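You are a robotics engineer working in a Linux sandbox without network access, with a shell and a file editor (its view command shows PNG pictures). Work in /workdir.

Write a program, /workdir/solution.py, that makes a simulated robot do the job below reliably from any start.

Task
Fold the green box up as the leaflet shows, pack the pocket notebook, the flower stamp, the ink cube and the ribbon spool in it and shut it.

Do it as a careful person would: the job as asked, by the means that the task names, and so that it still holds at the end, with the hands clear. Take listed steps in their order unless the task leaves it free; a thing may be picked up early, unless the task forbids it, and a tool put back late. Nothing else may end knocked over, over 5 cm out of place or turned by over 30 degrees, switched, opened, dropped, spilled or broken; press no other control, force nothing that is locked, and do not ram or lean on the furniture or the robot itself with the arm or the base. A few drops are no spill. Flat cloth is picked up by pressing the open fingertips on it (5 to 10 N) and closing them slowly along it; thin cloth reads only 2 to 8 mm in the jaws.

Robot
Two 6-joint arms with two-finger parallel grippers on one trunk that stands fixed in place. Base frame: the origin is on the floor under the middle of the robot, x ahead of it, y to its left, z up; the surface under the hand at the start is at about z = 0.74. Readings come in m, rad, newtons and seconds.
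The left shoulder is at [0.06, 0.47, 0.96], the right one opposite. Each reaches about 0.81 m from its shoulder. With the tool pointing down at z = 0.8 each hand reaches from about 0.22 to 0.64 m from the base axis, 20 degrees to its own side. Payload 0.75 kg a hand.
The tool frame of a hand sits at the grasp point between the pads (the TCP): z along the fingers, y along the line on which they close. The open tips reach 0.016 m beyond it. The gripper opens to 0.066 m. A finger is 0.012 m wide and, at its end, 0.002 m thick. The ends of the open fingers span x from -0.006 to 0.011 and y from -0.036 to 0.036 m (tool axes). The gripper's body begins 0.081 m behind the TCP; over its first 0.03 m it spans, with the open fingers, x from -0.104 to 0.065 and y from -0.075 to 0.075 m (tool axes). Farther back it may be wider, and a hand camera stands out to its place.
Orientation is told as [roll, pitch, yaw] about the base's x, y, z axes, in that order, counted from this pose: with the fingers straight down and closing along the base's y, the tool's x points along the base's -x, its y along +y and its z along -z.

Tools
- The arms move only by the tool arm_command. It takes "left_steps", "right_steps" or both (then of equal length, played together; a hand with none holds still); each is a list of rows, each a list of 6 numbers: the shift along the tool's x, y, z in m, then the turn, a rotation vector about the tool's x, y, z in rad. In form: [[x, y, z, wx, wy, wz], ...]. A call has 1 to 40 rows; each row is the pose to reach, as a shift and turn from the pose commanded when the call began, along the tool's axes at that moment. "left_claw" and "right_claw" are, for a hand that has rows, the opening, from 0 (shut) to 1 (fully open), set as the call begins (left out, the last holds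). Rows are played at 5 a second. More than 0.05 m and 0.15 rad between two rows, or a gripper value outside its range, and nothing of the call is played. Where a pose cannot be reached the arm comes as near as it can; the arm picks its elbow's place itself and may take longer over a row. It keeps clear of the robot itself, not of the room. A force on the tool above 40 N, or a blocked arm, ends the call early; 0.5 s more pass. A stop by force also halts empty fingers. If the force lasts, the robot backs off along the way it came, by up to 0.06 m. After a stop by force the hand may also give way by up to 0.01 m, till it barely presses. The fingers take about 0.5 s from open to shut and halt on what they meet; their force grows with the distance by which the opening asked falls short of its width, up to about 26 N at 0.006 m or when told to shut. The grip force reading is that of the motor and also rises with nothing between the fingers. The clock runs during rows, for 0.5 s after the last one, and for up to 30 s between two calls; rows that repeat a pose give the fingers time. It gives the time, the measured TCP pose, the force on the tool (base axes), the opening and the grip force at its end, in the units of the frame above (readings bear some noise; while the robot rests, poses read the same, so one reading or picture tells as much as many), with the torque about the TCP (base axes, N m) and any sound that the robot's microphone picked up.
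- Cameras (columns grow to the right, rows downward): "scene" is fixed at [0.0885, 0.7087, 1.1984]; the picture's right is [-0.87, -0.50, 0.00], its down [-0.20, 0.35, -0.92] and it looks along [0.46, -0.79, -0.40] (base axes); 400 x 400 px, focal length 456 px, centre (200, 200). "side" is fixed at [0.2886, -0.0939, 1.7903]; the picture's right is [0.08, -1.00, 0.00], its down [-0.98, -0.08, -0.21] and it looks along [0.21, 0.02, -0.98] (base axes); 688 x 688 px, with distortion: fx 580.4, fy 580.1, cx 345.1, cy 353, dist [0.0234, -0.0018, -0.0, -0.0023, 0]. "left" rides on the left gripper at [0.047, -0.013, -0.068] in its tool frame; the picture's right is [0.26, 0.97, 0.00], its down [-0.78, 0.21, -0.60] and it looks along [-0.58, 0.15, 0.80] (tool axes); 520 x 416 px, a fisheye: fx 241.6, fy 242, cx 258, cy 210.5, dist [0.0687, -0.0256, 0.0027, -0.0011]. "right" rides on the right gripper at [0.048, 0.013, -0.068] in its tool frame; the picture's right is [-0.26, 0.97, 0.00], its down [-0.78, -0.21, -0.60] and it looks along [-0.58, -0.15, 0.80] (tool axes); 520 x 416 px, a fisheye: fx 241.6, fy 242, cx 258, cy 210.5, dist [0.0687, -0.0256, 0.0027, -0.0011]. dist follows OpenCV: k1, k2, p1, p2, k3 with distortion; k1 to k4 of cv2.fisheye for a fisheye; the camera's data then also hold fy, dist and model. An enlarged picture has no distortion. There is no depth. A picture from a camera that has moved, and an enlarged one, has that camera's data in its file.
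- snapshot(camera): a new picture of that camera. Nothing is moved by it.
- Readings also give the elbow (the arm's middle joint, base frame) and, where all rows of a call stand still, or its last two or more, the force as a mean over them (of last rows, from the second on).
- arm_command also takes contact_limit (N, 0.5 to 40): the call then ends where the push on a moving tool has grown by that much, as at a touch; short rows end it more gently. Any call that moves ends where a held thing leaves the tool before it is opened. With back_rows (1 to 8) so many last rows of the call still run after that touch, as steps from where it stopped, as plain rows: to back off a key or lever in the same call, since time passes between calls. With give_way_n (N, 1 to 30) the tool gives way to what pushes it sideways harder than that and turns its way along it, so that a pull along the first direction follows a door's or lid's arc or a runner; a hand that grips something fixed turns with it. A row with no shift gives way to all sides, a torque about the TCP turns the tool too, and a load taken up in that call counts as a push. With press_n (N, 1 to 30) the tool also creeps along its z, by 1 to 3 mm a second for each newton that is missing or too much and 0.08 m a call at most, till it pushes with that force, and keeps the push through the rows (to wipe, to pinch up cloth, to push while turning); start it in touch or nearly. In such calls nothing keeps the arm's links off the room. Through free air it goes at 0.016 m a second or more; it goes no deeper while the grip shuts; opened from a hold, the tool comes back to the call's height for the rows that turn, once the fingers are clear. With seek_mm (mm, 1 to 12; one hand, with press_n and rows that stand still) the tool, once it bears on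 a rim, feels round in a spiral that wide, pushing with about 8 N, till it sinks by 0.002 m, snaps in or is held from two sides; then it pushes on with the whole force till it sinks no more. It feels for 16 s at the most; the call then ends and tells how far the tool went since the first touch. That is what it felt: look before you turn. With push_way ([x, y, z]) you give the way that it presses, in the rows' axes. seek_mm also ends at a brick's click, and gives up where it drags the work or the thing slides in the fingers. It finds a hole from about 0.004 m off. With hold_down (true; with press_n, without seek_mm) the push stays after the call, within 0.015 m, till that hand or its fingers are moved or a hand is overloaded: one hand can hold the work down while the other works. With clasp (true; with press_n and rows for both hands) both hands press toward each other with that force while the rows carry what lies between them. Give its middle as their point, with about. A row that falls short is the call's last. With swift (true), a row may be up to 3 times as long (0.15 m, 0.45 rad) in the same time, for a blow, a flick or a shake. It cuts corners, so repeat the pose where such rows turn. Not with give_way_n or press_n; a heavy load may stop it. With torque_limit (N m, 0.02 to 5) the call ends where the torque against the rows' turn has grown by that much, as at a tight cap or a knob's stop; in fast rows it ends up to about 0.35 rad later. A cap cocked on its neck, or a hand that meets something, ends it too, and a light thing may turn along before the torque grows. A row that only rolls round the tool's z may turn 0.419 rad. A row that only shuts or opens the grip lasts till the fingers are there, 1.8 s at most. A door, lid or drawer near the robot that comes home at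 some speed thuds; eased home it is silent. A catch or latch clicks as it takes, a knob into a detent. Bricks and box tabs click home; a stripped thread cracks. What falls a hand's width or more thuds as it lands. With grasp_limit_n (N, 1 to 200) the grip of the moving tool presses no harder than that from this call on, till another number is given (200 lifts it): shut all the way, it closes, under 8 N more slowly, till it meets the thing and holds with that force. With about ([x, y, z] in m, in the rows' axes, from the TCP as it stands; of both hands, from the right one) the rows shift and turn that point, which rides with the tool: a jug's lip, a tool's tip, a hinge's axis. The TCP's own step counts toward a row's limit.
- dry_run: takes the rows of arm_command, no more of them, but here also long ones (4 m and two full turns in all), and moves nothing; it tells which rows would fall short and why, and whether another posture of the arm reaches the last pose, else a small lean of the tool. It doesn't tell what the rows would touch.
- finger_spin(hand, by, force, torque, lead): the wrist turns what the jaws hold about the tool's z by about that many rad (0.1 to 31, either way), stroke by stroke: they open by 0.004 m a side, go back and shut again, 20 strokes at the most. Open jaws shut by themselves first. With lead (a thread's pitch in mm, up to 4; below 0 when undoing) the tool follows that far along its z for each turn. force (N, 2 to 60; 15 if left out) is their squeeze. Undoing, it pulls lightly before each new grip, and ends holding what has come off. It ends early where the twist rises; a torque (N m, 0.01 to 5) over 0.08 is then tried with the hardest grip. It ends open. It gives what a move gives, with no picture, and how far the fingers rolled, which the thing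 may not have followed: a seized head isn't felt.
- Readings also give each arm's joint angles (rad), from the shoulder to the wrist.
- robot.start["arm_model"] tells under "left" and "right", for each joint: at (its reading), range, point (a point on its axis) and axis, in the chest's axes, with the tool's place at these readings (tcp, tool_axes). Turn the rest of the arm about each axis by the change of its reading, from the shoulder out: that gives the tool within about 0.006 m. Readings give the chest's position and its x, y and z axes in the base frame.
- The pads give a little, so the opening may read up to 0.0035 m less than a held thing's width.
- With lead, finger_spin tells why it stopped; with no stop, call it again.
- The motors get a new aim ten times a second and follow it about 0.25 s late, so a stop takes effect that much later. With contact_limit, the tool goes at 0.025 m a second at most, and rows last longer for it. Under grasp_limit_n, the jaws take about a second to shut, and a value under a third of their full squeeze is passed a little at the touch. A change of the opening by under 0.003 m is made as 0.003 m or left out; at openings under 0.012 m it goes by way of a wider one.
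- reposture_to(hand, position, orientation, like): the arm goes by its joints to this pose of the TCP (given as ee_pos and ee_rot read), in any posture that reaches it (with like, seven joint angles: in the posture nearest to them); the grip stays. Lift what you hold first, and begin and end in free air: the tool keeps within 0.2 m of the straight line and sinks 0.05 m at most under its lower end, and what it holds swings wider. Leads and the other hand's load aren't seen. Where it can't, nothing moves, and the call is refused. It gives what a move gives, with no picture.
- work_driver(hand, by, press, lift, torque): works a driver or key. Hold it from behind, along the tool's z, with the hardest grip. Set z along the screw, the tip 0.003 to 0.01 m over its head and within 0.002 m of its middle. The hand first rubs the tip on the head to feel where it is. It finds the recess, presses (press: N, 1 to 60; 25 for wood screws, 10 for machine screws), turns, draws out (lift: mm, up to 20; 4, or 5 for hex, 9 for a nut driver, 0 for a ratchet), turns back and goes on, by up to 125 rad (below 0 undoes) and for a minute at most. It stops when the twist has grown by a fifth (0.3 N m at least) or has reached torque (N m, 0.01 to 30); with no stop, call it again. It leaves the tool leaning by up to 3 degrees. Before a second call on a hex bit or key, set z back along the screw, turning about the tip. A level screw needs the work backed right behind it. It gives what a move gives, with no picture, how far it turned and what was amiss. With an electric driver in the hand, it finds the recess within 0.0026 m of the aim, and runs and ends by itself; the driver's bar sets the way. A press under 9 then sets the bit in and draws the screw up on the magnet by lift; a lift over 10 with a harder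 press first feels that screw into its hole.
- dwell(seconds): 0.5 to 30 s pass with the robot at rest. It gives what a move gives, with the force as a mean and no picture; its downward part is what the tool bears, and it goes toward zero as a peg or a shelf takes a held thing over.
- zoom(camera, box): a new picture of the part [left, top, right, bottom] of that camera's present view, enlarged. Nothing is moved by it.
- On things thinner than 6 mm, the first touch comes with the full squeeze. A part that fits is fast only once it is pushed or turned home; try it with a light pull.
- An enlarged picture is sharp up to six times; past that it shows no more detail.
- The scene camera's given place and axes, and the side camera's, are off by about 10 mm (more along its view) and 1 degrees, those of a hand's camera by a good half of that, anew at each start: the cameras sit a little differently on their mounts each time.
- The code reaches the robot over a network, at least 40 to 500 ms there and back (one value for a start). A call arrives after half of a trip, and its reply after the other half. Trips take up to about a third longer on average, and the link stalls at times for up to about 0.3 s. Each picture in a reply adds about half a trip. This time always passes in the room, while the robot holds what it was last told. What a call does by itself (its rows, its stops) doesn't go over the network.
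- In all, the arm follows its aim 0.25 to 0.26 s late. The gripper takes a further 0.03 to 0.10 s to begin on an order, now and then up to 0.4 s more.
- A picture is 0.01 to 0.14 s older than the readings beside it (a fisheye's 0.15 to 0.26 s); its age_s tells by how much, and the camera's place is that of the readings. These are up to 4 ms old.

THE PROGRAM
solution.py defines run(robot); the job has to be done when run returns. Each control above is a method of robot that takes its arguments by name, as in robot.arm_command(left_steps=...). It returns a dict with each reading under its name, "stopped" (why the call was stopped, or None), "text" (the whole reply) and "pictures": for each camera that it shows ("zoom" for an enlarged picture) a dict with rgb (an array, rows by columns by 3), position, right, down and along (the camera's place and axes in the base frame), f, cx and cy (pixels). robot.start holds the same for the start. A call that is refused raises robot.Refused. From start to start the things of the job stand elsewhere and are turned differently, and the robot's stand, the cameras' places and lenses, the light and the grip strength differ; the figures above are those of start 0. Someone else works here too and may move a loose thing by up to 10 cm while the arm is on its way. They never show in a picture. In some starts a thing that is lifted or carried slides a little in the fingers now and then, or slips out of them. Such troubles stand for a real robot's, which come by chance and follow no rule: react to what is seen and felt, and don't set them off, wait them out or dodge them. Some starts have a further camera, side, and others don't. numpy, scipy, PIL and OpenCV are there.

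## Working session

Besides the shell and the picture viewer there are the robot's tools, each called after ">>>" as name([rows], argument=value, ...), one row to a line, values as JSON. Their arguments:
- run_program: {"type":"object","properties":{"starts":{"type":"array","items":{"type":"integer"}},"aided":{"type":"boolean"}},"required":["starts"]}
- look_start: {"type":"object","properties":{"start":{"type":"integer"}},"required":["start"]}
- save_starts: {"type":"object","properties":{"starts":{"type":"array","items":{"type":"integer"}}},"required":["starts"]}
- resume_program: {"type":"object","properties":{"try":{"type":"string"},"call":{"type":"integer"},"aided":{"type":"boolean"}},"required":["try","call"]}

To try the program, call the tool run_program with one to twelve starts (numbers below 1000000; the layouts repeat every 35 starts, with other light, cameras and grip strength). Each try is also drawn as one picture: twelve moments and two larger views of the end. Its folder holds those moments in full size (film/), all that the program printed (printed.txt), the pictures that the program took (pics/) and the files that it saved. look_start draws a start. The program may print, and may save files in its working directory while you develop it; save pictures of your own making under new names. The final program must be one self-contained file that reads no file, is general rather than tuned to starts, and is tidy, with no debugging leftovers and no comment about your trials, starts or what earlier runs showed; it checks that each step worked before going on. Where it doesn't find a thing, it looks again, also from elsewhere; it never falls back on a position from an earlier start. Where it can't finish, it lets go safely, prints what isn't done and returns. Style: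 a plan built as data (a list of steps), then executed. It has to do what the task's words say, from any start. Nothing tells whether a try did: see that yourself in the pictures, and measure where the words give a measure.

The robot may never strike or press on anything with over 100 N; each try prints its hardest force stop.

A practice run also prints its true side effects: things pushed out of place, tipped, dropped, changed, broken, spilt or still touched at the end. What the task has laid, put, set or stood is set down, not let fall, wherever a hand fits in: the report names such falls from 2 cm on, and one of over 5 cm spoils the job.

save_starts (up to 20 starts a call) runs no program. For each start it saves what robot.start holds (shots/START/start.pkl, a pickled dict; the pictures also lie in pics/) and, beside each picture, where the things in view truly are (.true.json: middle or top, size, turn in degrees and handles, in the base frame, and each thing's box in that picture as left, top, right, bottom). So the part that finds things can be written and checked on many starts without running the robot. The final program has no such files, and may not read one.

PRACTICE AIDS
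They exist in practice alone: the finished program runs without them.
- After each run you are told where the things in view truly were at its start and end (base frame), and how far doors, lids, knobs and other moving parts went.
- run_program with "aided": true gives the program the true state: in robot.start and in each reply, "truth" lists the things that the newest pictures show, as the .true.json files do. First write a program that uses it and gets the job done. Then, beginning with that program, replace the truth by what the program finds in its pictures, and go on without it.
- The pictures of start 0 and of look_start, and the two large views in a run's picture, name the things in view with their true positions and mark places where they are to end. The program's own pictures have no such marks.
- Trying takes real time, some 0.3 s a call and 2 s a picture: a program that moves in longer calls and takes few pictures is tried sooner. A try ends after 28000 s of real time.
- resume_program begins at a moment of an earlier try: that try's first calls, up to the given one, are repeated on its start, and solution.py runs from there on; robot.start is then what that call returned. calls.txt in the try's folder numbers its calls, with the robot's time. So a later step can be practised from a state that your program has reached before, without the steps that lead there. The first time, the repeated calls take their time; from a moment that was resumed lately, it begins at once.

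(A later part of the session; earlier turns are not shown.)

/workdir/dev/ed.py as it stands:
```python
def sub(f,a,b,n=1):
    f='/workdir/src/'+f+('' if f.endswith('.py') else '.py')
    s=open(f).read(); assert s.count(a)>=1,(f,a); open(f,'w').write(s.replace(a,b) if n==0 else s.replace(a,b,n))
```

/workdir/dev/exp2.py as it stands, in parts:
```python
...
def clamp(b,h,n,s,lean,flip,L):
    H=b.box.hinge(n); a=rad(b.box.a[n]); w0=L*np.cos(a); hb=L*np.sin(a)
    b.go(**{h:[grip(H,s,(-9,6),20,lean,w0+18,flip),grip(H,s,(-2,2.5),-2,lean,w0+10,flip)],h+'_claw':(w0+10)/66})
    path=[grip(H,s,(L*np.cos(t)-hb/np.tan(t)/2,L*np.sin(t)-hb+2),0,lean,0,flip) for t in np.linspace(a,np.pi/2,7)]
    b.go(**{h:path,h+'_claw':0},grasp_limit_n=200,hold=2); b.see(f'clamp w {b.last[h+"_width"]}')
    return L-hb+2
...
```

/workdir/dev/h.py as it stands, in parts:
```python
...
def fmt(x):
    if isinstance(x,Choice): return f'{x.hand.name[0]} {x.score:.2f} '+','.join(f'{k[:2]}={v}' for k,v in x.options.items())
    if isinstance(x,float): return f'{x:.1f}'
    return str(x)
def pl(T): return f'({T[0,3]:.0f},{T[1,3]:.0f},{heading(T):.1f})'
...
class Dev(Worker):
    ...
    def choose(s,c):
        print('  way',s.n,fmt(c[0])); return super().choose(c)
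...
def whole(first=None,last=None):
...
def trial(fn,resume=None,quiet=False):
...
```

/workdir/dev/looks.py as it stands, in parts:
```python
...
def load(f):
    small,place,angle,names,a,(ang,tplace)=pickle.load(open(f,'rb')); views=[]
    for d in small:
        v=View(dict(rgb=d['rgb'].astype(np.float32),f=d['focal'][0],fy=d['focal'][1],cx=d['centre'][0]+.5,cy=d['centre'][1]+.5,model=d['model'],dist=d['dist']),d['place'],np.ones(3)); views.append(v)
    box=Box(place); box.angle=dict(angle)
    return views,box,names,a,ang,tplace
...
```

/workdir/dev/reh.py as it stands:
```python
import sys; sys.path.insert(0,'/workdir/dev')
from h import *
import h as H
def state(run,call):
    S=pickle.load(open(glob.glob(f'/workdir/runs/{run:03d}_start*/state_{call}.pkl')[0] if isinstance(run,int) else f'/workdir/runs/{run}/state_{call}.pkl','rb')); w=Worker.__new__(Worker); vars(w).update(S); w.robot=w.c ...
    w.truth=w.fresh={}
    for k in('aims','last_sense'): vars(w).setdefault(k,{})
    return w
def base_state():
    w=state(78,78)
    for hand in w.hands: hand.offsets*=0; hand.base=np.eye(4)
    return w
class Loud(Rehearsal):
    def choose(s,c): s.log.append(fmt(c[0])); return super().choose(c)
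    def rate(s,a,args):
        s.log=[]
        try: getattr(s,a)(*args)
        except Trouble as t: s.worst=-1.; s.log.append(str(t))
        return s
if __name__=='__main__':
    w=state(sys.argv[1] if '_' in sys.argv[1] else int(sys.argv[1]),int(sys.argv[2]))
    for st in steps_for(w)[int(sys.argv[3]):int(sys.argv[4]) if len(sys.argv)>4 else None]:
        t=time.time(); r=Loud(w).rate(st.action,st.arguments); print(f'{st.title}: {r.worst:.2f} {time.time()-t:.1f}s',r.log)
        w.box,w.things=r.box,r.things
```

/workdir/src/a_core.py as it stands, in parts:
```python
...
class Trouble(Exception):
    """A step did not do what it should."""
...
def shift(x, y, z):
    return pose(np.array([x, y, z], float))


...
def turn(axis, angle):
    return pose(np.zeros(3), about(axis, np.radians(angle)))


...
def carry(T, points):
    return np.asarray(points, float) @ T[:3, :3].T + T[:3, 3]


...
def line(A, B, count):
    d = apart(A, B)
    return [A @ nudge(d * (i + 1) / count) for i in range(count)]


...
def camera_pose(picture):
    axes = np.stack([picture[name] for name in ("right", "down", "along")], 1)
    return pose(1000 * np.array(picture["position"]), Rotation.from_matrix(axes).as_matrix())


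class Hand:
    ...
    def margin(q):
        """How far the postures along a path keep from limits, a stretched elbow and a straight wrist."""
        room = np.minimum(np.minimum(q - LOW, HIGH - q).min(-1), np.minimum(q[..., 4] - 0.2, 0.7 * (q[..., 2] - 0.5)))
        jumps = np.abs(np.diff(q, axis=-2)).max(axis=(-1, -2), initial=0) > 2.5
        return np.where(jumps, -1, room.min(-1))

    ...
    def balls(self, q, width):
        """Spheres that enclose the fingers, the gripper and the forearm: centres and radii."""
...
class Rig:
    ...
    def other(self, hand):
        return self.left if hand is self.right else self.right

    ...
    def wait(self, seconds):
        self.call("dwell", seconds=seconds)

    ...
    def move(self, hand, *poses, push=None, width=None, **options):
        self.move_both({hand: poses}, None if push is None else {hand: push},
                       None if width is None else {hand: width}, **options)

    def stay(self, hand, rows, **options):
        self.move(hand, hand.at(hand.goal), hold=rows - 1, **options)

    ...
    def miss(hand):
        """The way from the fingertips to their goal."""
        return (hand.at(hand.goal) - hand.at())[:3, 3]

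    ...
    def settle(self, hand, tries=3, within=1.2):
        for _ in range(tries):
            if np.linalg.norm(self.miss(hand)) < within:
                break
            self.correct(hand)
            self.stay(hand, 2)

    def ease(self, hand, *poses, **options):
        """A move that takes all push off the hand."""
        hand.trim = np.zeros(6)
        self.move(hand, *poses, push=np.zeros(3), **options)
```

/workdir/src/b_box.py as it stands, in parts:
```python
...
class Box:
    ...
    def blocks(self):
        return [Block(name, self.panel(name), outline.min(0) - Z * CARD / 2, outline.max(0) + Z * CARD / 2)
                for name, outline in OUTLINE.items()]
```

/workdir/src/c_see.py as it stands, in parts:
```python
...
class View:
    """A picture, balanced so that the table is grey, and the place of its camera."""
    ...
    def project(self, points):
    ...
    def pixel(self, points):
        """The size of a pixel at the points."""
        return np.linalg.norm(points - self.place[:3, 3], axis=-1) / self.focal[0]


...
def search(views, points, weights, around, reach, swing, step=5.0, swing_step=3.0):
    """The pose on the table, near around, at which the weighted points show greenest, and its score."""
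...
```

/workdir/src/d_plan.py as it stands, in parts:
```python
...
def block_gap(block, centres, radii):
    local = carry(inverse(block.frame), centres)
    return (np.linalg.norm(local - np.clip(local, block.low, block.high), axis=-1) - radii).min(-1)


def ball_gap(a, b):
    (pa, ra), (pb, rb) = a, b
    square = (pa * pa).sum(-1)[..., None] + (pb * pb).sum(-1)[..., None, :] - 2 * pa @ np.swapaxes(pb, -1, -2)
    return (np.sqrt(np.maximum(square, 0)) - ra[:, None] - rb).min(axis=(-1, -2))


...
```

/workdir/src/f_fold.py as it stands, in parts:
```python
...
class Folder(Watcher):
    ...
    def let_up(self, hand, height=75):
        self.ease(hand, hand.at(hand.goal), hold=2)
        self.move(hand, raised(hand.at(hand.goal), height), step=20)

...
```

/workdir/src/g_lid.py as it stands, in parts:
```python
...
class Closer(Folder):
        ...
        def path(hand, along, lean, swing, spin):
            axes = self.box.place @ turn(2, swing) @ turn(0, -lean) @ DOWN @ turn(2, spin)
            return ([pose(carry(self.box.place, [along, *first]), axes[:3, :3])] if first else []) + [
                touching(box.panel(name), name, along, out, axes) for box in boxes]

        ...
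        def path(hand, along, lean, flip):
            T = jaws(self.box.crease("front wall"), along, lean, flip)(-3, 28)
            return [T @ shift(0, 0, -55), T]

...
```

>>> resume_program(try="113_start59", call=647, aided=true)

```text
start 59: the program ran to its end; ended at 1318 s after 10 calls; force stops 0; side effects: kit box front is still touched; kit box inner is still touched; kit box right side is still touched; picture: runs/116_start59/film.png
truly, at the start (base frame, m): green box middle [0.284, 0.22, 0.741], turned -158.0 degrees; pocket notebook middle [0.275, 0.479, 0.748], turned -16.0 degrees; green box inside top [0.285, 0.218, 0.743], turned -158.0 degrees; flower stamp middle [0.377, 0.463, 0.75], turned -51.0 degrees; ink cube middle [0.284, -0.145, 0.75], turned 100.0 degrees; ribbon spool middle [0.37, -0.243, 0.749], turned 45.0 degrees; green box right lid wing middle [0.268, -0.011, 0.741], turned to 0.0 degrees (shut 90.0, open 0.0); green box lid middle [0.36, 0.029, 0.741], turned to 0.0 degrees (shut 90.0, open 0.0); green box right back ear middle [0.221, 0.082, 0.741], turned to 0.0 degrees (shut 90.0, open 0.0); green box back wall middle [0.323, 0.122, 0.741], turned to -0.0 degrees (shut 90.0, open 0.0); green box lid flap middle [0.395, -0.06, 0.741], turned to 0.0 degrees (shut 90.0, open 0.0); green box left front ear middle [0.347, 0.36, 0.741], turned to -0.0 degrees (shut 90.0, open 0.0); green box left lid wing middle [0.454, 0.063, 0.741], turned to 0.0 degrees (shut 90.0, open 0.0); green box right side middle [0.182, 0.179, 0.741], turned to 0.0 degrees (shut 90.0, open 0.0); green box left back ear middle [0.425, 0.163, 0.741], turned to 0.0 degrees (shut 90.0, open 0.0); green box left side middle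 [0.387, 0.26, 0.741], turned to 0.0 degrees (shut 90.0, open 0.0)
truly, at the end (base frame, m): green box middle [0.407, 0.055, 0.741], turned -178.0 degrees; pocket notebook middle [0.477, 0.523, 0.748], turned 0.0 degrees; green box inside top [0.407, 0.054, 0.743], turned -178.0 degrees; flower stamp middle [0.377, 0.463, 0.75], turned -51.0 degrees; ribbon spool middle [0.374, -0.498, 0.749], turned -22.0 degrees; green box inner wall middle [0.404, 0.13, 0.769], turned to 119.7 degrees (shut 90.0, open 0.0); green box front wall middle [0.403, 0.137, 0.765], turned to 90.5 degrees (shut 90.0, open 0.0); green box wall top middle [0.404, 0.133, 0.79], turned to 59.7 degrees (shut 90.0, open 0.0); green box left side middle [0.493, 0.059, 0.765], turned to 90.6 degrees (shut 90.0, open 0.0); green box right side middle [0.32, 0.052, 0.765], turned to 90.1 degrees (shut 90.0, open 0.0); green box left back ear middle [0.47, -0.022, 0.765], turned to 85.7 degrees (shut 90.0, open 0.0); green box right back ear middle [0.35, -0.028, 0.765], turned to 84.9 degrees (shut 90.0, open 0.0); green box back wall middle [0.411, -0.05, 0.742], turned to 0.1 degrees (shut 90.0, open 0.0); leaflet middle [0.652, 0.104, 0.873], turned -87.0 degrees; green box lid middle [0.416, -0.15, 0.742], turned to -0.1 degrees (shut 90.0, open 0.0); green box left lid wing middle [0.516, -0.149, 0.742], turned to 0.4 degrees (shut 90.0, open 0.0)
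truly, parts that move: green box right lid wing turns from 90 (shut) to 0 (open) degrees: 0 at the start, 0 to 0 on the way, 0 at the end; green box lid turns from 90 (shut) to 0 (open) degrees: 0 at the start, -0.1 to 0 on the way, -0.1 at the end; green box right back ear turns from 90 (shut) to 0 (open) degrees: 0 at the start, 0 to 84.9 on the way, 84.9 at the end; green box back wall turns from 90 (shut) to 0 (open) degrees: -0 at the start, -0 to 0.1 on the way, 0.1 at the end; green box lid flap turns from 90 (shut) to 0 (open) degrees: 0 at the start, 0 to 0 on the way, 0 at the end; green box left front ear turns from 90 (shut) to 0 (open) degrees: -0 at the start, -0 to 90 on the way, 90 at the end; green box left lid wing turns from 90 (shut) to 0 (open) degrees: 0 at the start, 0 to 0.4 on the way, 0.4 at the end; green box right side turns from 90 (shut) to 0 (open) degrees: 0 at the start, 0 to 90.1 on the way, 90.1 at the end
resumed /workdir/runs/113_start59/state_614.pkl
  way 615 r 1.00 al=-45,le=65,sw=-10,fl=0
   r tip [ 37.  -98.3  80. ] miss [ -3.8  -4.5 -17.8] F [-2.6 -6.8 16.6] w 0.0 g 24.1
   l tip [-42.8 -82.5  15.3] miss [-3.9 -3.3 -0.1] F [-1.   2.8  0.9] w 8.7 g 9.2
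dict_keys(['green box', 'pocket notebook', 'green box inside', 'flower stamp', 'ink cube', 'ribbon spool', 'green box left front ear', 'green box inner wall', 'green box front wall', 'green box wall top', 'green box left side', 'green box right side', 'green box left back ear', 'green box right back ear', 'green box back wall', 'leaflet', 'green box lid']) {'gb': None, 'pn': None, 'gbi': None, 'fs': None, 'ic': None, 'rs': None, 'gblfe': 90.0, 'gbiw': 119.7, 'gbfw': 90.5, 'gbwt': 59.7, 'gbls': 90.6, 'gbrs': 90.1, 'gblbe': 85.7, 'gbrbe': 84.9, 'gbbw': 0.1, 'l': None, 'gbl': -0.1}
Traceback (most recent call last):
  File "/workdir/dev/h.py", line 124, in run
    try: fn(b)
         ~~^^^
  File "solution.py", line 16, in go
    b.lock_front(clamp,-b.box.side())
    ~~~~~~~~~~~~^^^^^^^^^^^^^^^^^^^^^
  File "f_fold.py", line 364, in lock_front
  File "solution.py", line 13, in stop
    raise RuntimeError
RuntimeError
end [624 p145 1317s real 21 cpu 1]
```

View /workdir/runs/116_start59/mine.png

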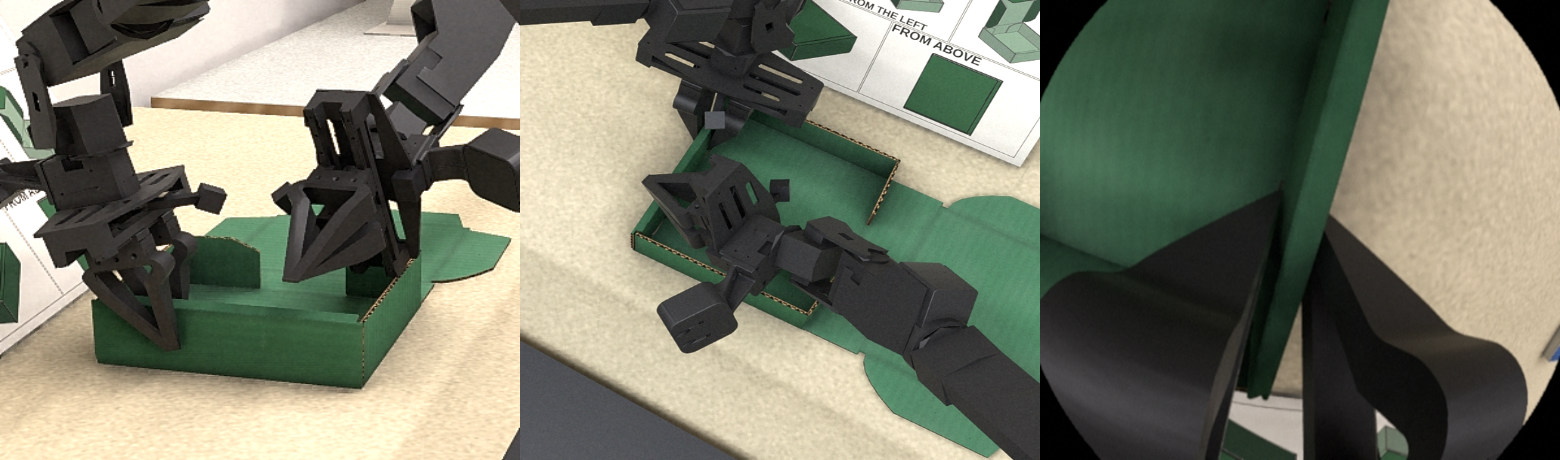

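```bash
cd /workdir; for r in runs/11[13]_start* runs/106_start*; do sed -n '/^#12/,/^#13/p' $r/log.txt | grep "sw=" | head -1 | awk '{printf "%s %s %s | ",$3,$4,$5}'; grep "lock_front:36[01]<" $r/trace.txt | head -1 | grep -o "[lr]\* [^F]*"; done | sort | cut -c1-70; cat > /tmp/t2.py <<'E'
import sys; sys.path.insert(0,'/workdir/dev')
from reh import *
class L(Loud):
    def choices(s,hands,path,width,touch,*a,**k):
        c=super().choices(hands,path,width,touch,*a,**k)
        if 'swing' in k:
            for w in c[:8]:
                h=w.hand; ce,ra=h.balls(w.postures[1],0); o=s.other(h)
                print('  ',fmt(w),'side %.0f'%min(block_gap(b,ce[FINGERS:],ra[FINGERS:]) for b in s.box.blocks() if 'side' in b.name),'ear %.0f'%min(block_gap(b,ce[FINGERS:],ra[FINGERS:]) for b in s.box.blocks() if 'back ear' in b.name),'hand %.0f'%ball_gap(h.balls(w.postures,0),o.balls(o.goal,9)).min(),'margin %.2f'%h.margin(w.postures))
        return c
for run in sys.argv[1:]:
    call=int(re.search(r'#12 [^\[]*\[(\d+)',open(f'/workdir/runs/{run}/log.txt').read())[1])
    w=state(run,call); print(run,pl(w.box.place)); L(w).rate('roll_front',[])
E
python3 /tmp/t2.py 113_start59 113_start36
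```

```text
l 0.60 al=25,le=65,sw=10,fl=1 | l* [-17 -97 124] m[8 -16 75] 
l 0.60 al=45,le=65,sw=0,fl=1 | l* [-46 -91 61] m[-1 0 -1] 
l 0.62 al=35,le=65,sw=10,fl=1 | l* [-29 -91 60] m[2 2 -2] 
l 0.68 al=35,le=65,sw=10,fl=1 | l* [-31 -93 61] m[0 1 -1] 
l 0.72 al=35,le=65,sw=10,fl=1 | l* [-31 -90 61] m[0 2 -1] 
l 0.78 al=35,le=65,sw=10,fl=1 | l* [-30 -92 63] m[2 2 1] 
l 0.83 al=35,le=65,sw=10,fl=1 | l* [-30 -91 61] m[1 2 -1] 
l 0.83 al=35,le=65,sw=10,fl=1 | l* [-30 -93 63] m[1 0 1] 
l 0.88 al=35,le=65,sw=10,fl=1 | l* [-30 -95 62] m[1 1 0] 
l 0.97 al=35,le=65,sw=10,fl=1 | l* [-31 -92 61] m[0 1 -2] 
l 0.99 al=45,le=65,sw=0,fl=1 | l* [-45 -79 48] m[0 1 -1] 
l 0.99 al=45,le=65,sw=10,fl=1 | l* [-37 -92 69] m[4 0 7] 
l 1.00 al=35,le=65,sw=10,fl=1 | l 0.96 al=45,le=65,sw=0,fl=1 | l* [-44
l 1.00 al=35,le=65,sw=10,fl=1 | l* [-31 -90 60] m[0 1 -2] 
l 1.00 al=35,le=65,sw=10,fl=1 | l* [-31 -91 61] m[0 0 -1] 
l 1.00 al=35,le=65,sw=10,fl=1 | l* [-31 -91 62] m[0 1 0] 
l 1.00 al=35,le=65,sw=10,fl=1 | l* [-31 -93 62] m[0 0 0] 
l 1.00 al=35,le=65,sw=10,fl=1 | l* [-32 -91 61] m[-1 1 -1] 
l 1.00 al=35,le=65,sw=10,fl=1 | l* [-32 -91 61] m[-1 1 -2] 
l 1.00 al=35,le=65,sw=10,fl=1 | l* [-32 -91 62] m[-1 1 0] 
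l 1.00 al=35,le=65,sw=10,fl=1 | l* [-33 -79 48] m[2 2 -2] 
l 1.00 al=45,le=65,sw=10,fl=1 | l* [-38 -94 70] m[3 -1 8] 
r 0.53 al=-45,le=65,sw=0,fl=0 | r* [44 -92 61] m[-1 2 -1] 
r 0.90 al=-35,le=65,sw=-10,fl=0 | r* [32 -91 61] m[1 1 -1] 
r 0.91 al=-45,le=65,sw=0,fl=0 | r* [45 -80 49] m[0 0 0] 
r 0.95 al=-45,le=65,sw=0,fl=0 | r* [44 -81 49] m[-1 0 -1] 
r 0.97 al=-45,le=65,sw=0,fl=0 | r* [44 -80 50] m[-1 0 0] 
r 1.00 al=-35,le=65,sw=-10,fl=0 | r* [33 -78 50] m[-2 2 1] 
r 1.00 al=-35,le=65,sw=-10,fl=0 | r* [33 -81 49] m[-2 1 -1] 
r 1.00 al=-45,le=65,sw=-10,fl=0 | r* [37 -94 70] m[-4 0 8] 
r 1.00 al=-45,le=65,sw=-10,fl=0 | r* [38 -98 79] m[-3 -3 17] 
113_start59 (403,50,-176.1)
   r 1.00 al=-45,le=65,sw=-10,fl=0 side 5 ear 22 hand 21 margin 0.25
   r 0.99 al=-35,le=65,sw=-10,fl=0 side 15 ear 23 hand 12 margin 0.26
   r 0.69 al=-45,le=60,sw=-10,fl=0 side 6 ear 22 hand 20 margin 0.16
   r 0.53 al=-45,le=65,sw=0,fl=0 side 23 ear 23 hand 6 margin 0.24
   r 0.46 al=-35,le=60,sw=-10,fl=0 side 16 ear 23 hand 11 margin 0.11
   r 0.32 al=-45,le=60,sw=0,fl=0 side 23 ear 24 hand 7 margin 0.08
   r 0.26 al=-25,le=65,sw=-10,fl=0 side 25 ear 23 hand 3 margin 0.25
   r 0.13 al=-25,le=60,sw=-10,fl=0 side 26 ear 24 hand 3 margin 0.07
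113_start36 (415,-78,1.5)
   l 0.82 al=35,le=65,sw=10,fl=1 side 15 ear 20 hand 12 margin 0.16
   l 0.77 al=45,le=65,sw=10,fl=1 side 5 ear 20 hand 21 margin 0.15
   l 0.53 al=45,le=65,sw=0,fl=1 side 23 ear 20 hand 6 margin 0.14
   l 0.26 al=25,le=65,sw=10,fl=1 side 25 ear 20 hand 3 margin 0.16
```

```bash
cd /workdir; ls runs/116_start59/pics; cat > /tmp/t3.py <<'E'
import sys; sys.path.insert(0,'/workdir/dev')
from reh import *
w=state('113_start59',614)
crease=w.box.crease('front wall')
T=crease@shift(-45,-7.5,49)@turn(2,-10)@turn(0,65)@shift(0,10.7,-20)@turn(0,180)
T[:3,3]=carry(w.box.place,[37,-98.3,80])
ims=[]
fs=sorted(glob.glob('/workdir/runs/116_start59/pics/*zoom.png'))[-2:]
for f,c in zip(fs,w.corrections):
    p=json.load(open(f[:-4]+'.json')); p['rgb']=cv2.imread(f)[...,::-1]
    v=View(p,w.corrections[c]@camera_pose(p),np.ones(3)); k=780/p['rgb'].shape[1]
    im=cv2.resize(np.clip((p['rgb'][...,::-1]/255.)**.5*280,0,255).astype(np.uint8),None,fx=k,fy=k)
    P=lambda x:tuple(((v.project(carry(T,x))+.5)*k).astype(int).tolist())
    for b in BODY_BALLS[:6].tolist()+BODY_BALLS[8:].tolist():
        cv2.circle(im,P(b[:3]),int(b[3]/v.pixel(carry(T,b[:3]))*k),(0,255,255),1)
    C=list(itertools.product((-27,27),(-75,75),(-127,-97)))
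    for a in C:
        for b in C:
            if (np.array(a)!=b).sum()==1: cv2.line(im,P(a),P(b),(0,0,255),1)
    cv2.line(im,P([0,0,0]),P([-30,0,0]),(255,0,0),2)
    ims.append(im[:780])
cv2.imwrite('/workdir/dev/m.png',np.hstack(ims))
E
python3 /tmp/t3.py
```

```text
712_zoom.json
712_zoom.png
713_zoom.json
713_zoom.png
714_left.json
714_left.png
715_right.json
715_right.png
```

View /workdir/dev/m.png

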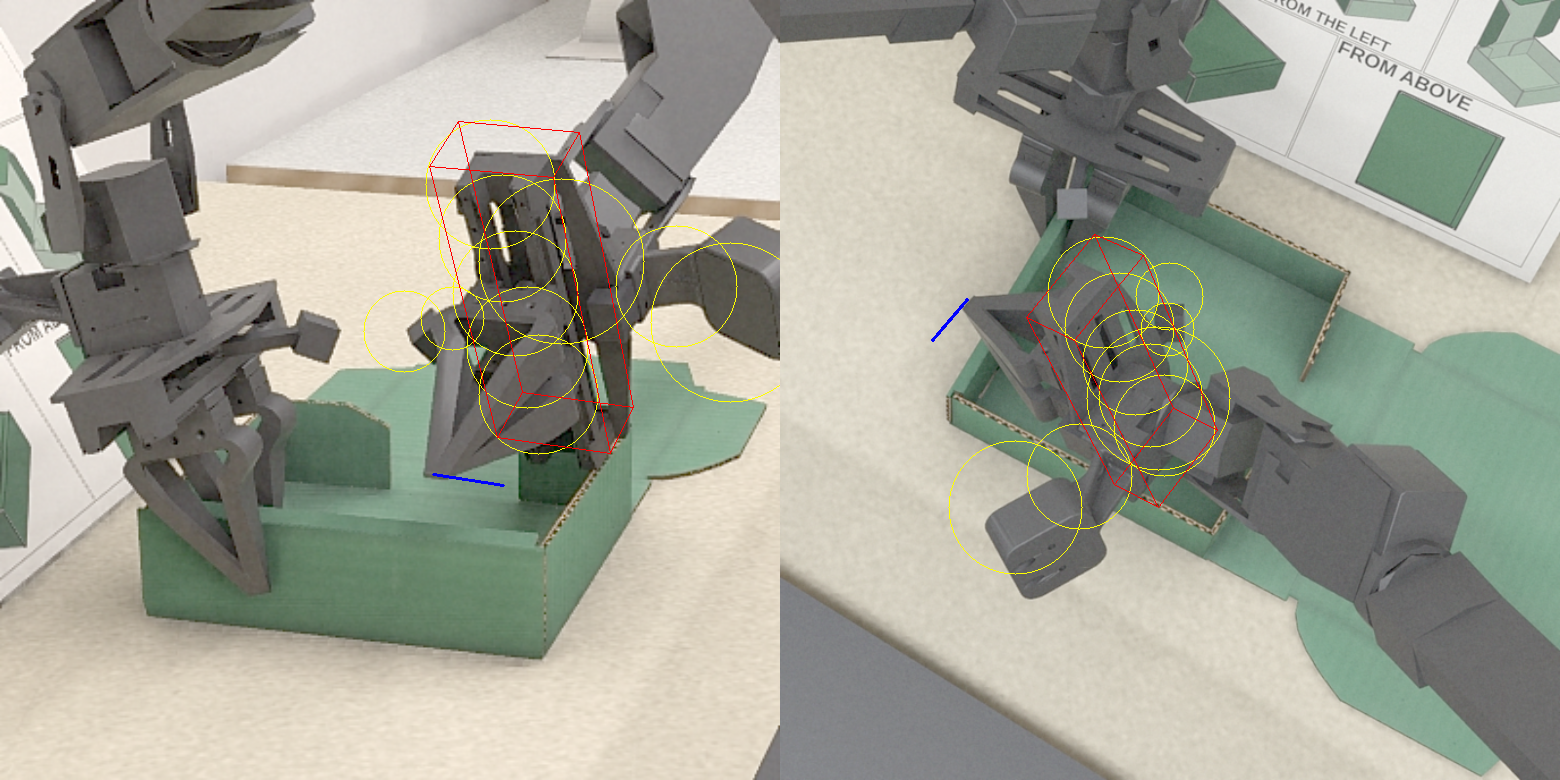

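```bash
cd /workdir; cat > /tmp/e4.py <<'E'
import sys; sys.path.insert(0,'/workdir/dev')
from ed import sub
sub('f_fold','''        def path(hand, along, lean, swing, flip):
            flank = crease @ shift(along, -7.5, 49) @ turn(2, swing) @ turn(0, lean)
''','''        def path(hand, body, lean, swing, flip):
            flank = crease @ shift(end * (110 * sin(swing) - body), -7.5, 49) @ turn(2, -end * swing) @ turn(0, lean)
''')
sub('f_fold','''lambda along, lean, swing, flip: 0.02 * (65 - lean), room=12,
                                       along=-end * np.array([25, 35, 45]), lean=(60, 65), swing=(-10, 0, 10), flip=(0, 1)))''','''lambda body, lean, swing, flip: 0.02 * (65 - lean), room=12,
                                       body=(45, 53), lean=(60, 65), swing=(0, 5, 10), flip=(0, 1)))''')
sub('f_fold','''            self.stay(hand, 2, push=-2 * Z)
            self.unclamp(clamp)
            self.let_up(hand, 60)
            raise Trouble("the inner wall has sprung up past the finger")''','''            self.let_up(hand, 60)
            self.unclamp(clamp)
            raise Trouble("the hand does not come down on the wall")''')
sub('f_fold','''        if self.miss(hand)[2] < -9:
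            self.let_up(hand, 60)
            self.unclamp(clamp)
            raise Trouble("the hand does not come down on the wall")
        self.settle(hand)
        self.move(hand, down, step=2, push=-3 * Z)
        for force in (10, 16, 20, 23, 26, 28, 30, 32, 34):
            self.stay(hand, 4, push=-force * Z)
            if np.linalg.norm(hand.force) > (31 if self.clicks >= 2 else 35):
                break
        self.wait(10)
        self.let_up(hand, 50)
        self.unclamp(clamp)

    def unclamp(self, hand):
        self.ease(hand, hand.at(hand.goal), width=24, hold=3)
        self.let_up(hand)''','''        if self.miss(hand)[2] > -9:
            self.settle(hand)
            self.move(hand, down, step=2, push=-3 * Z)
            for force in (10, 16, 20, 23, 26, 28, 30, 32, 34):
                self.stay(hand, 4, push=-force * Z)
                if np.linalg.norm(hand.force) > (31 if self.clicks >= 2 else 35):
                    break
            self.wait(10)
        self.let_up(hand, 50)
        self.ease(clamp, clamp.at(clamp.goal), width=24, hold=3)
        self.let_up(clamp)''')
E
python3 /tmp/e4.py; python3 /tmp/t2.py 113_start59 113_start36 113_start54 113_start69 | cut -c1-100; sed -n '/def let_go/,/self.park()/p' src/i_run.py >/dev/null
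```

```text
113_start59 (403,50,-176.1)
   r 1.00 bo=53,le=65,sw=0,fl=0 side 15 ear 23 hand 14 margin 0.26
   r 1.00 bo=53,le=65,sw=5,fl=0 side 16 ear 22 hand 12 margin 0.26
   r 0.90 bo=53,le=65,sw=10,fl=0 side 16 ear 23 hand 11 margin 0.26
   r 0.53 bo=45,le=65,sw=0,fl=0 side 23 ear 23 hand 6 margin 0.24
   r 0.45 bo=53,le=60,sw=0,fl=0 side 16 ear 23 hand 14 margin 0.11
   r 0.44 bo=53,le=60,sw=5,fl=0 side 16 ear 23 hand 12 margin 0.11
   r 0.43 bo=53,le=60,sw=10,fl=0 side 17 ear 23 hand 10 margin 0.11
   r 0.40 bo=45,le=65,sw=5,fl=0 side 24 ear 23 hand 5 margin 0.25
113_start36 (415,-78,1.5)
   l 0.87 bo=53,le=65,sw=5,fl=1 side 16 ear 20 hand 12 margin 0.17
   l 0.84 bo=53,le=65,sw=0,fl=1 side 15 ear 20 hand 14 margin 0.17
   l 0.83 bo=53,le=65,sw=10,fl=1 side 17 ear 20 hand 11 margin 0.17
   l 0.53 bo=45,le=65,sw=0,fl=1 side 23 ear 20 hand 6 margin 0.14
   l 0.40 bo=45,le=65,sw=5,fl=1 side 24 ear 20 hand 5 margin 0.16
   l 0.33 bo=45,le=65,sw=10,fl=1 side 25 ear 20 hand 4 margin 0.16
113_start54 (393,-71,0.7)
113_start69 (405,74,178.7)
```

```bash
cd /workdir; python3 - <<'E'
import sys; sys.path.insert(0,'/workdir/dev')
from ed import sub
sub('f_fold','''        way = self.choose(self.choices([hand], path, 0, FRONT, lambda body, lean, swing, flip: 0.02 * (65 - lean), room=12,
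                                       body''','''        way = self.choose(self.choices([hand], path, 0, FRONT,
                                       lambda body, lean, swing, flip: 0.02 * (65 - lean) + 0.01 * abs(swing - 5), room=12,
                                       body''')
E
cat > solution.py <<'E'
import sys; sys.path.insert(0,'/workdir/dev')
from h import *
run=trial(whole(0),None,True)
E
(python3 dev/simall.py 10 23 & python3 dev/simall.py 28 12 > /tmp/o2; wait; cat /tmp/o2) 2>&1 | cut -c1-330
```

```text
10 46s L(674,-108,-6.0) 4 #1 a:pn >(410,80,180.0) | #23 >(410,20,180.0) | #25 >(410,-40,180.0)
23 50s L(620,-6,0.0) 4 #1 a:rs >(410,80,180.0) | #23 >(410,20,180.0) | #25 >(410,-40,180.0)
28 190s L(602,-102,-12.0) 4 #1 >(410,-80,0.0) | #22 >(410,-50,0.0) | #24 >(435,-50,-24.0) | #25  W-0.08
12 81s L(530,-60,0.0) 4 #1 a:fs a:ic a:rs >(379,-80,0.0) | #2 >(360,-80,0.0) | #4 a:pn >(354,70,-24.0) | #6 >(386,-20,0.0) | #12 >(379,40,-12.0) | #16 >(410,-80,0.0) | #22 >(410,-50,0.0) | #24 >(410,-20,0.0)
```

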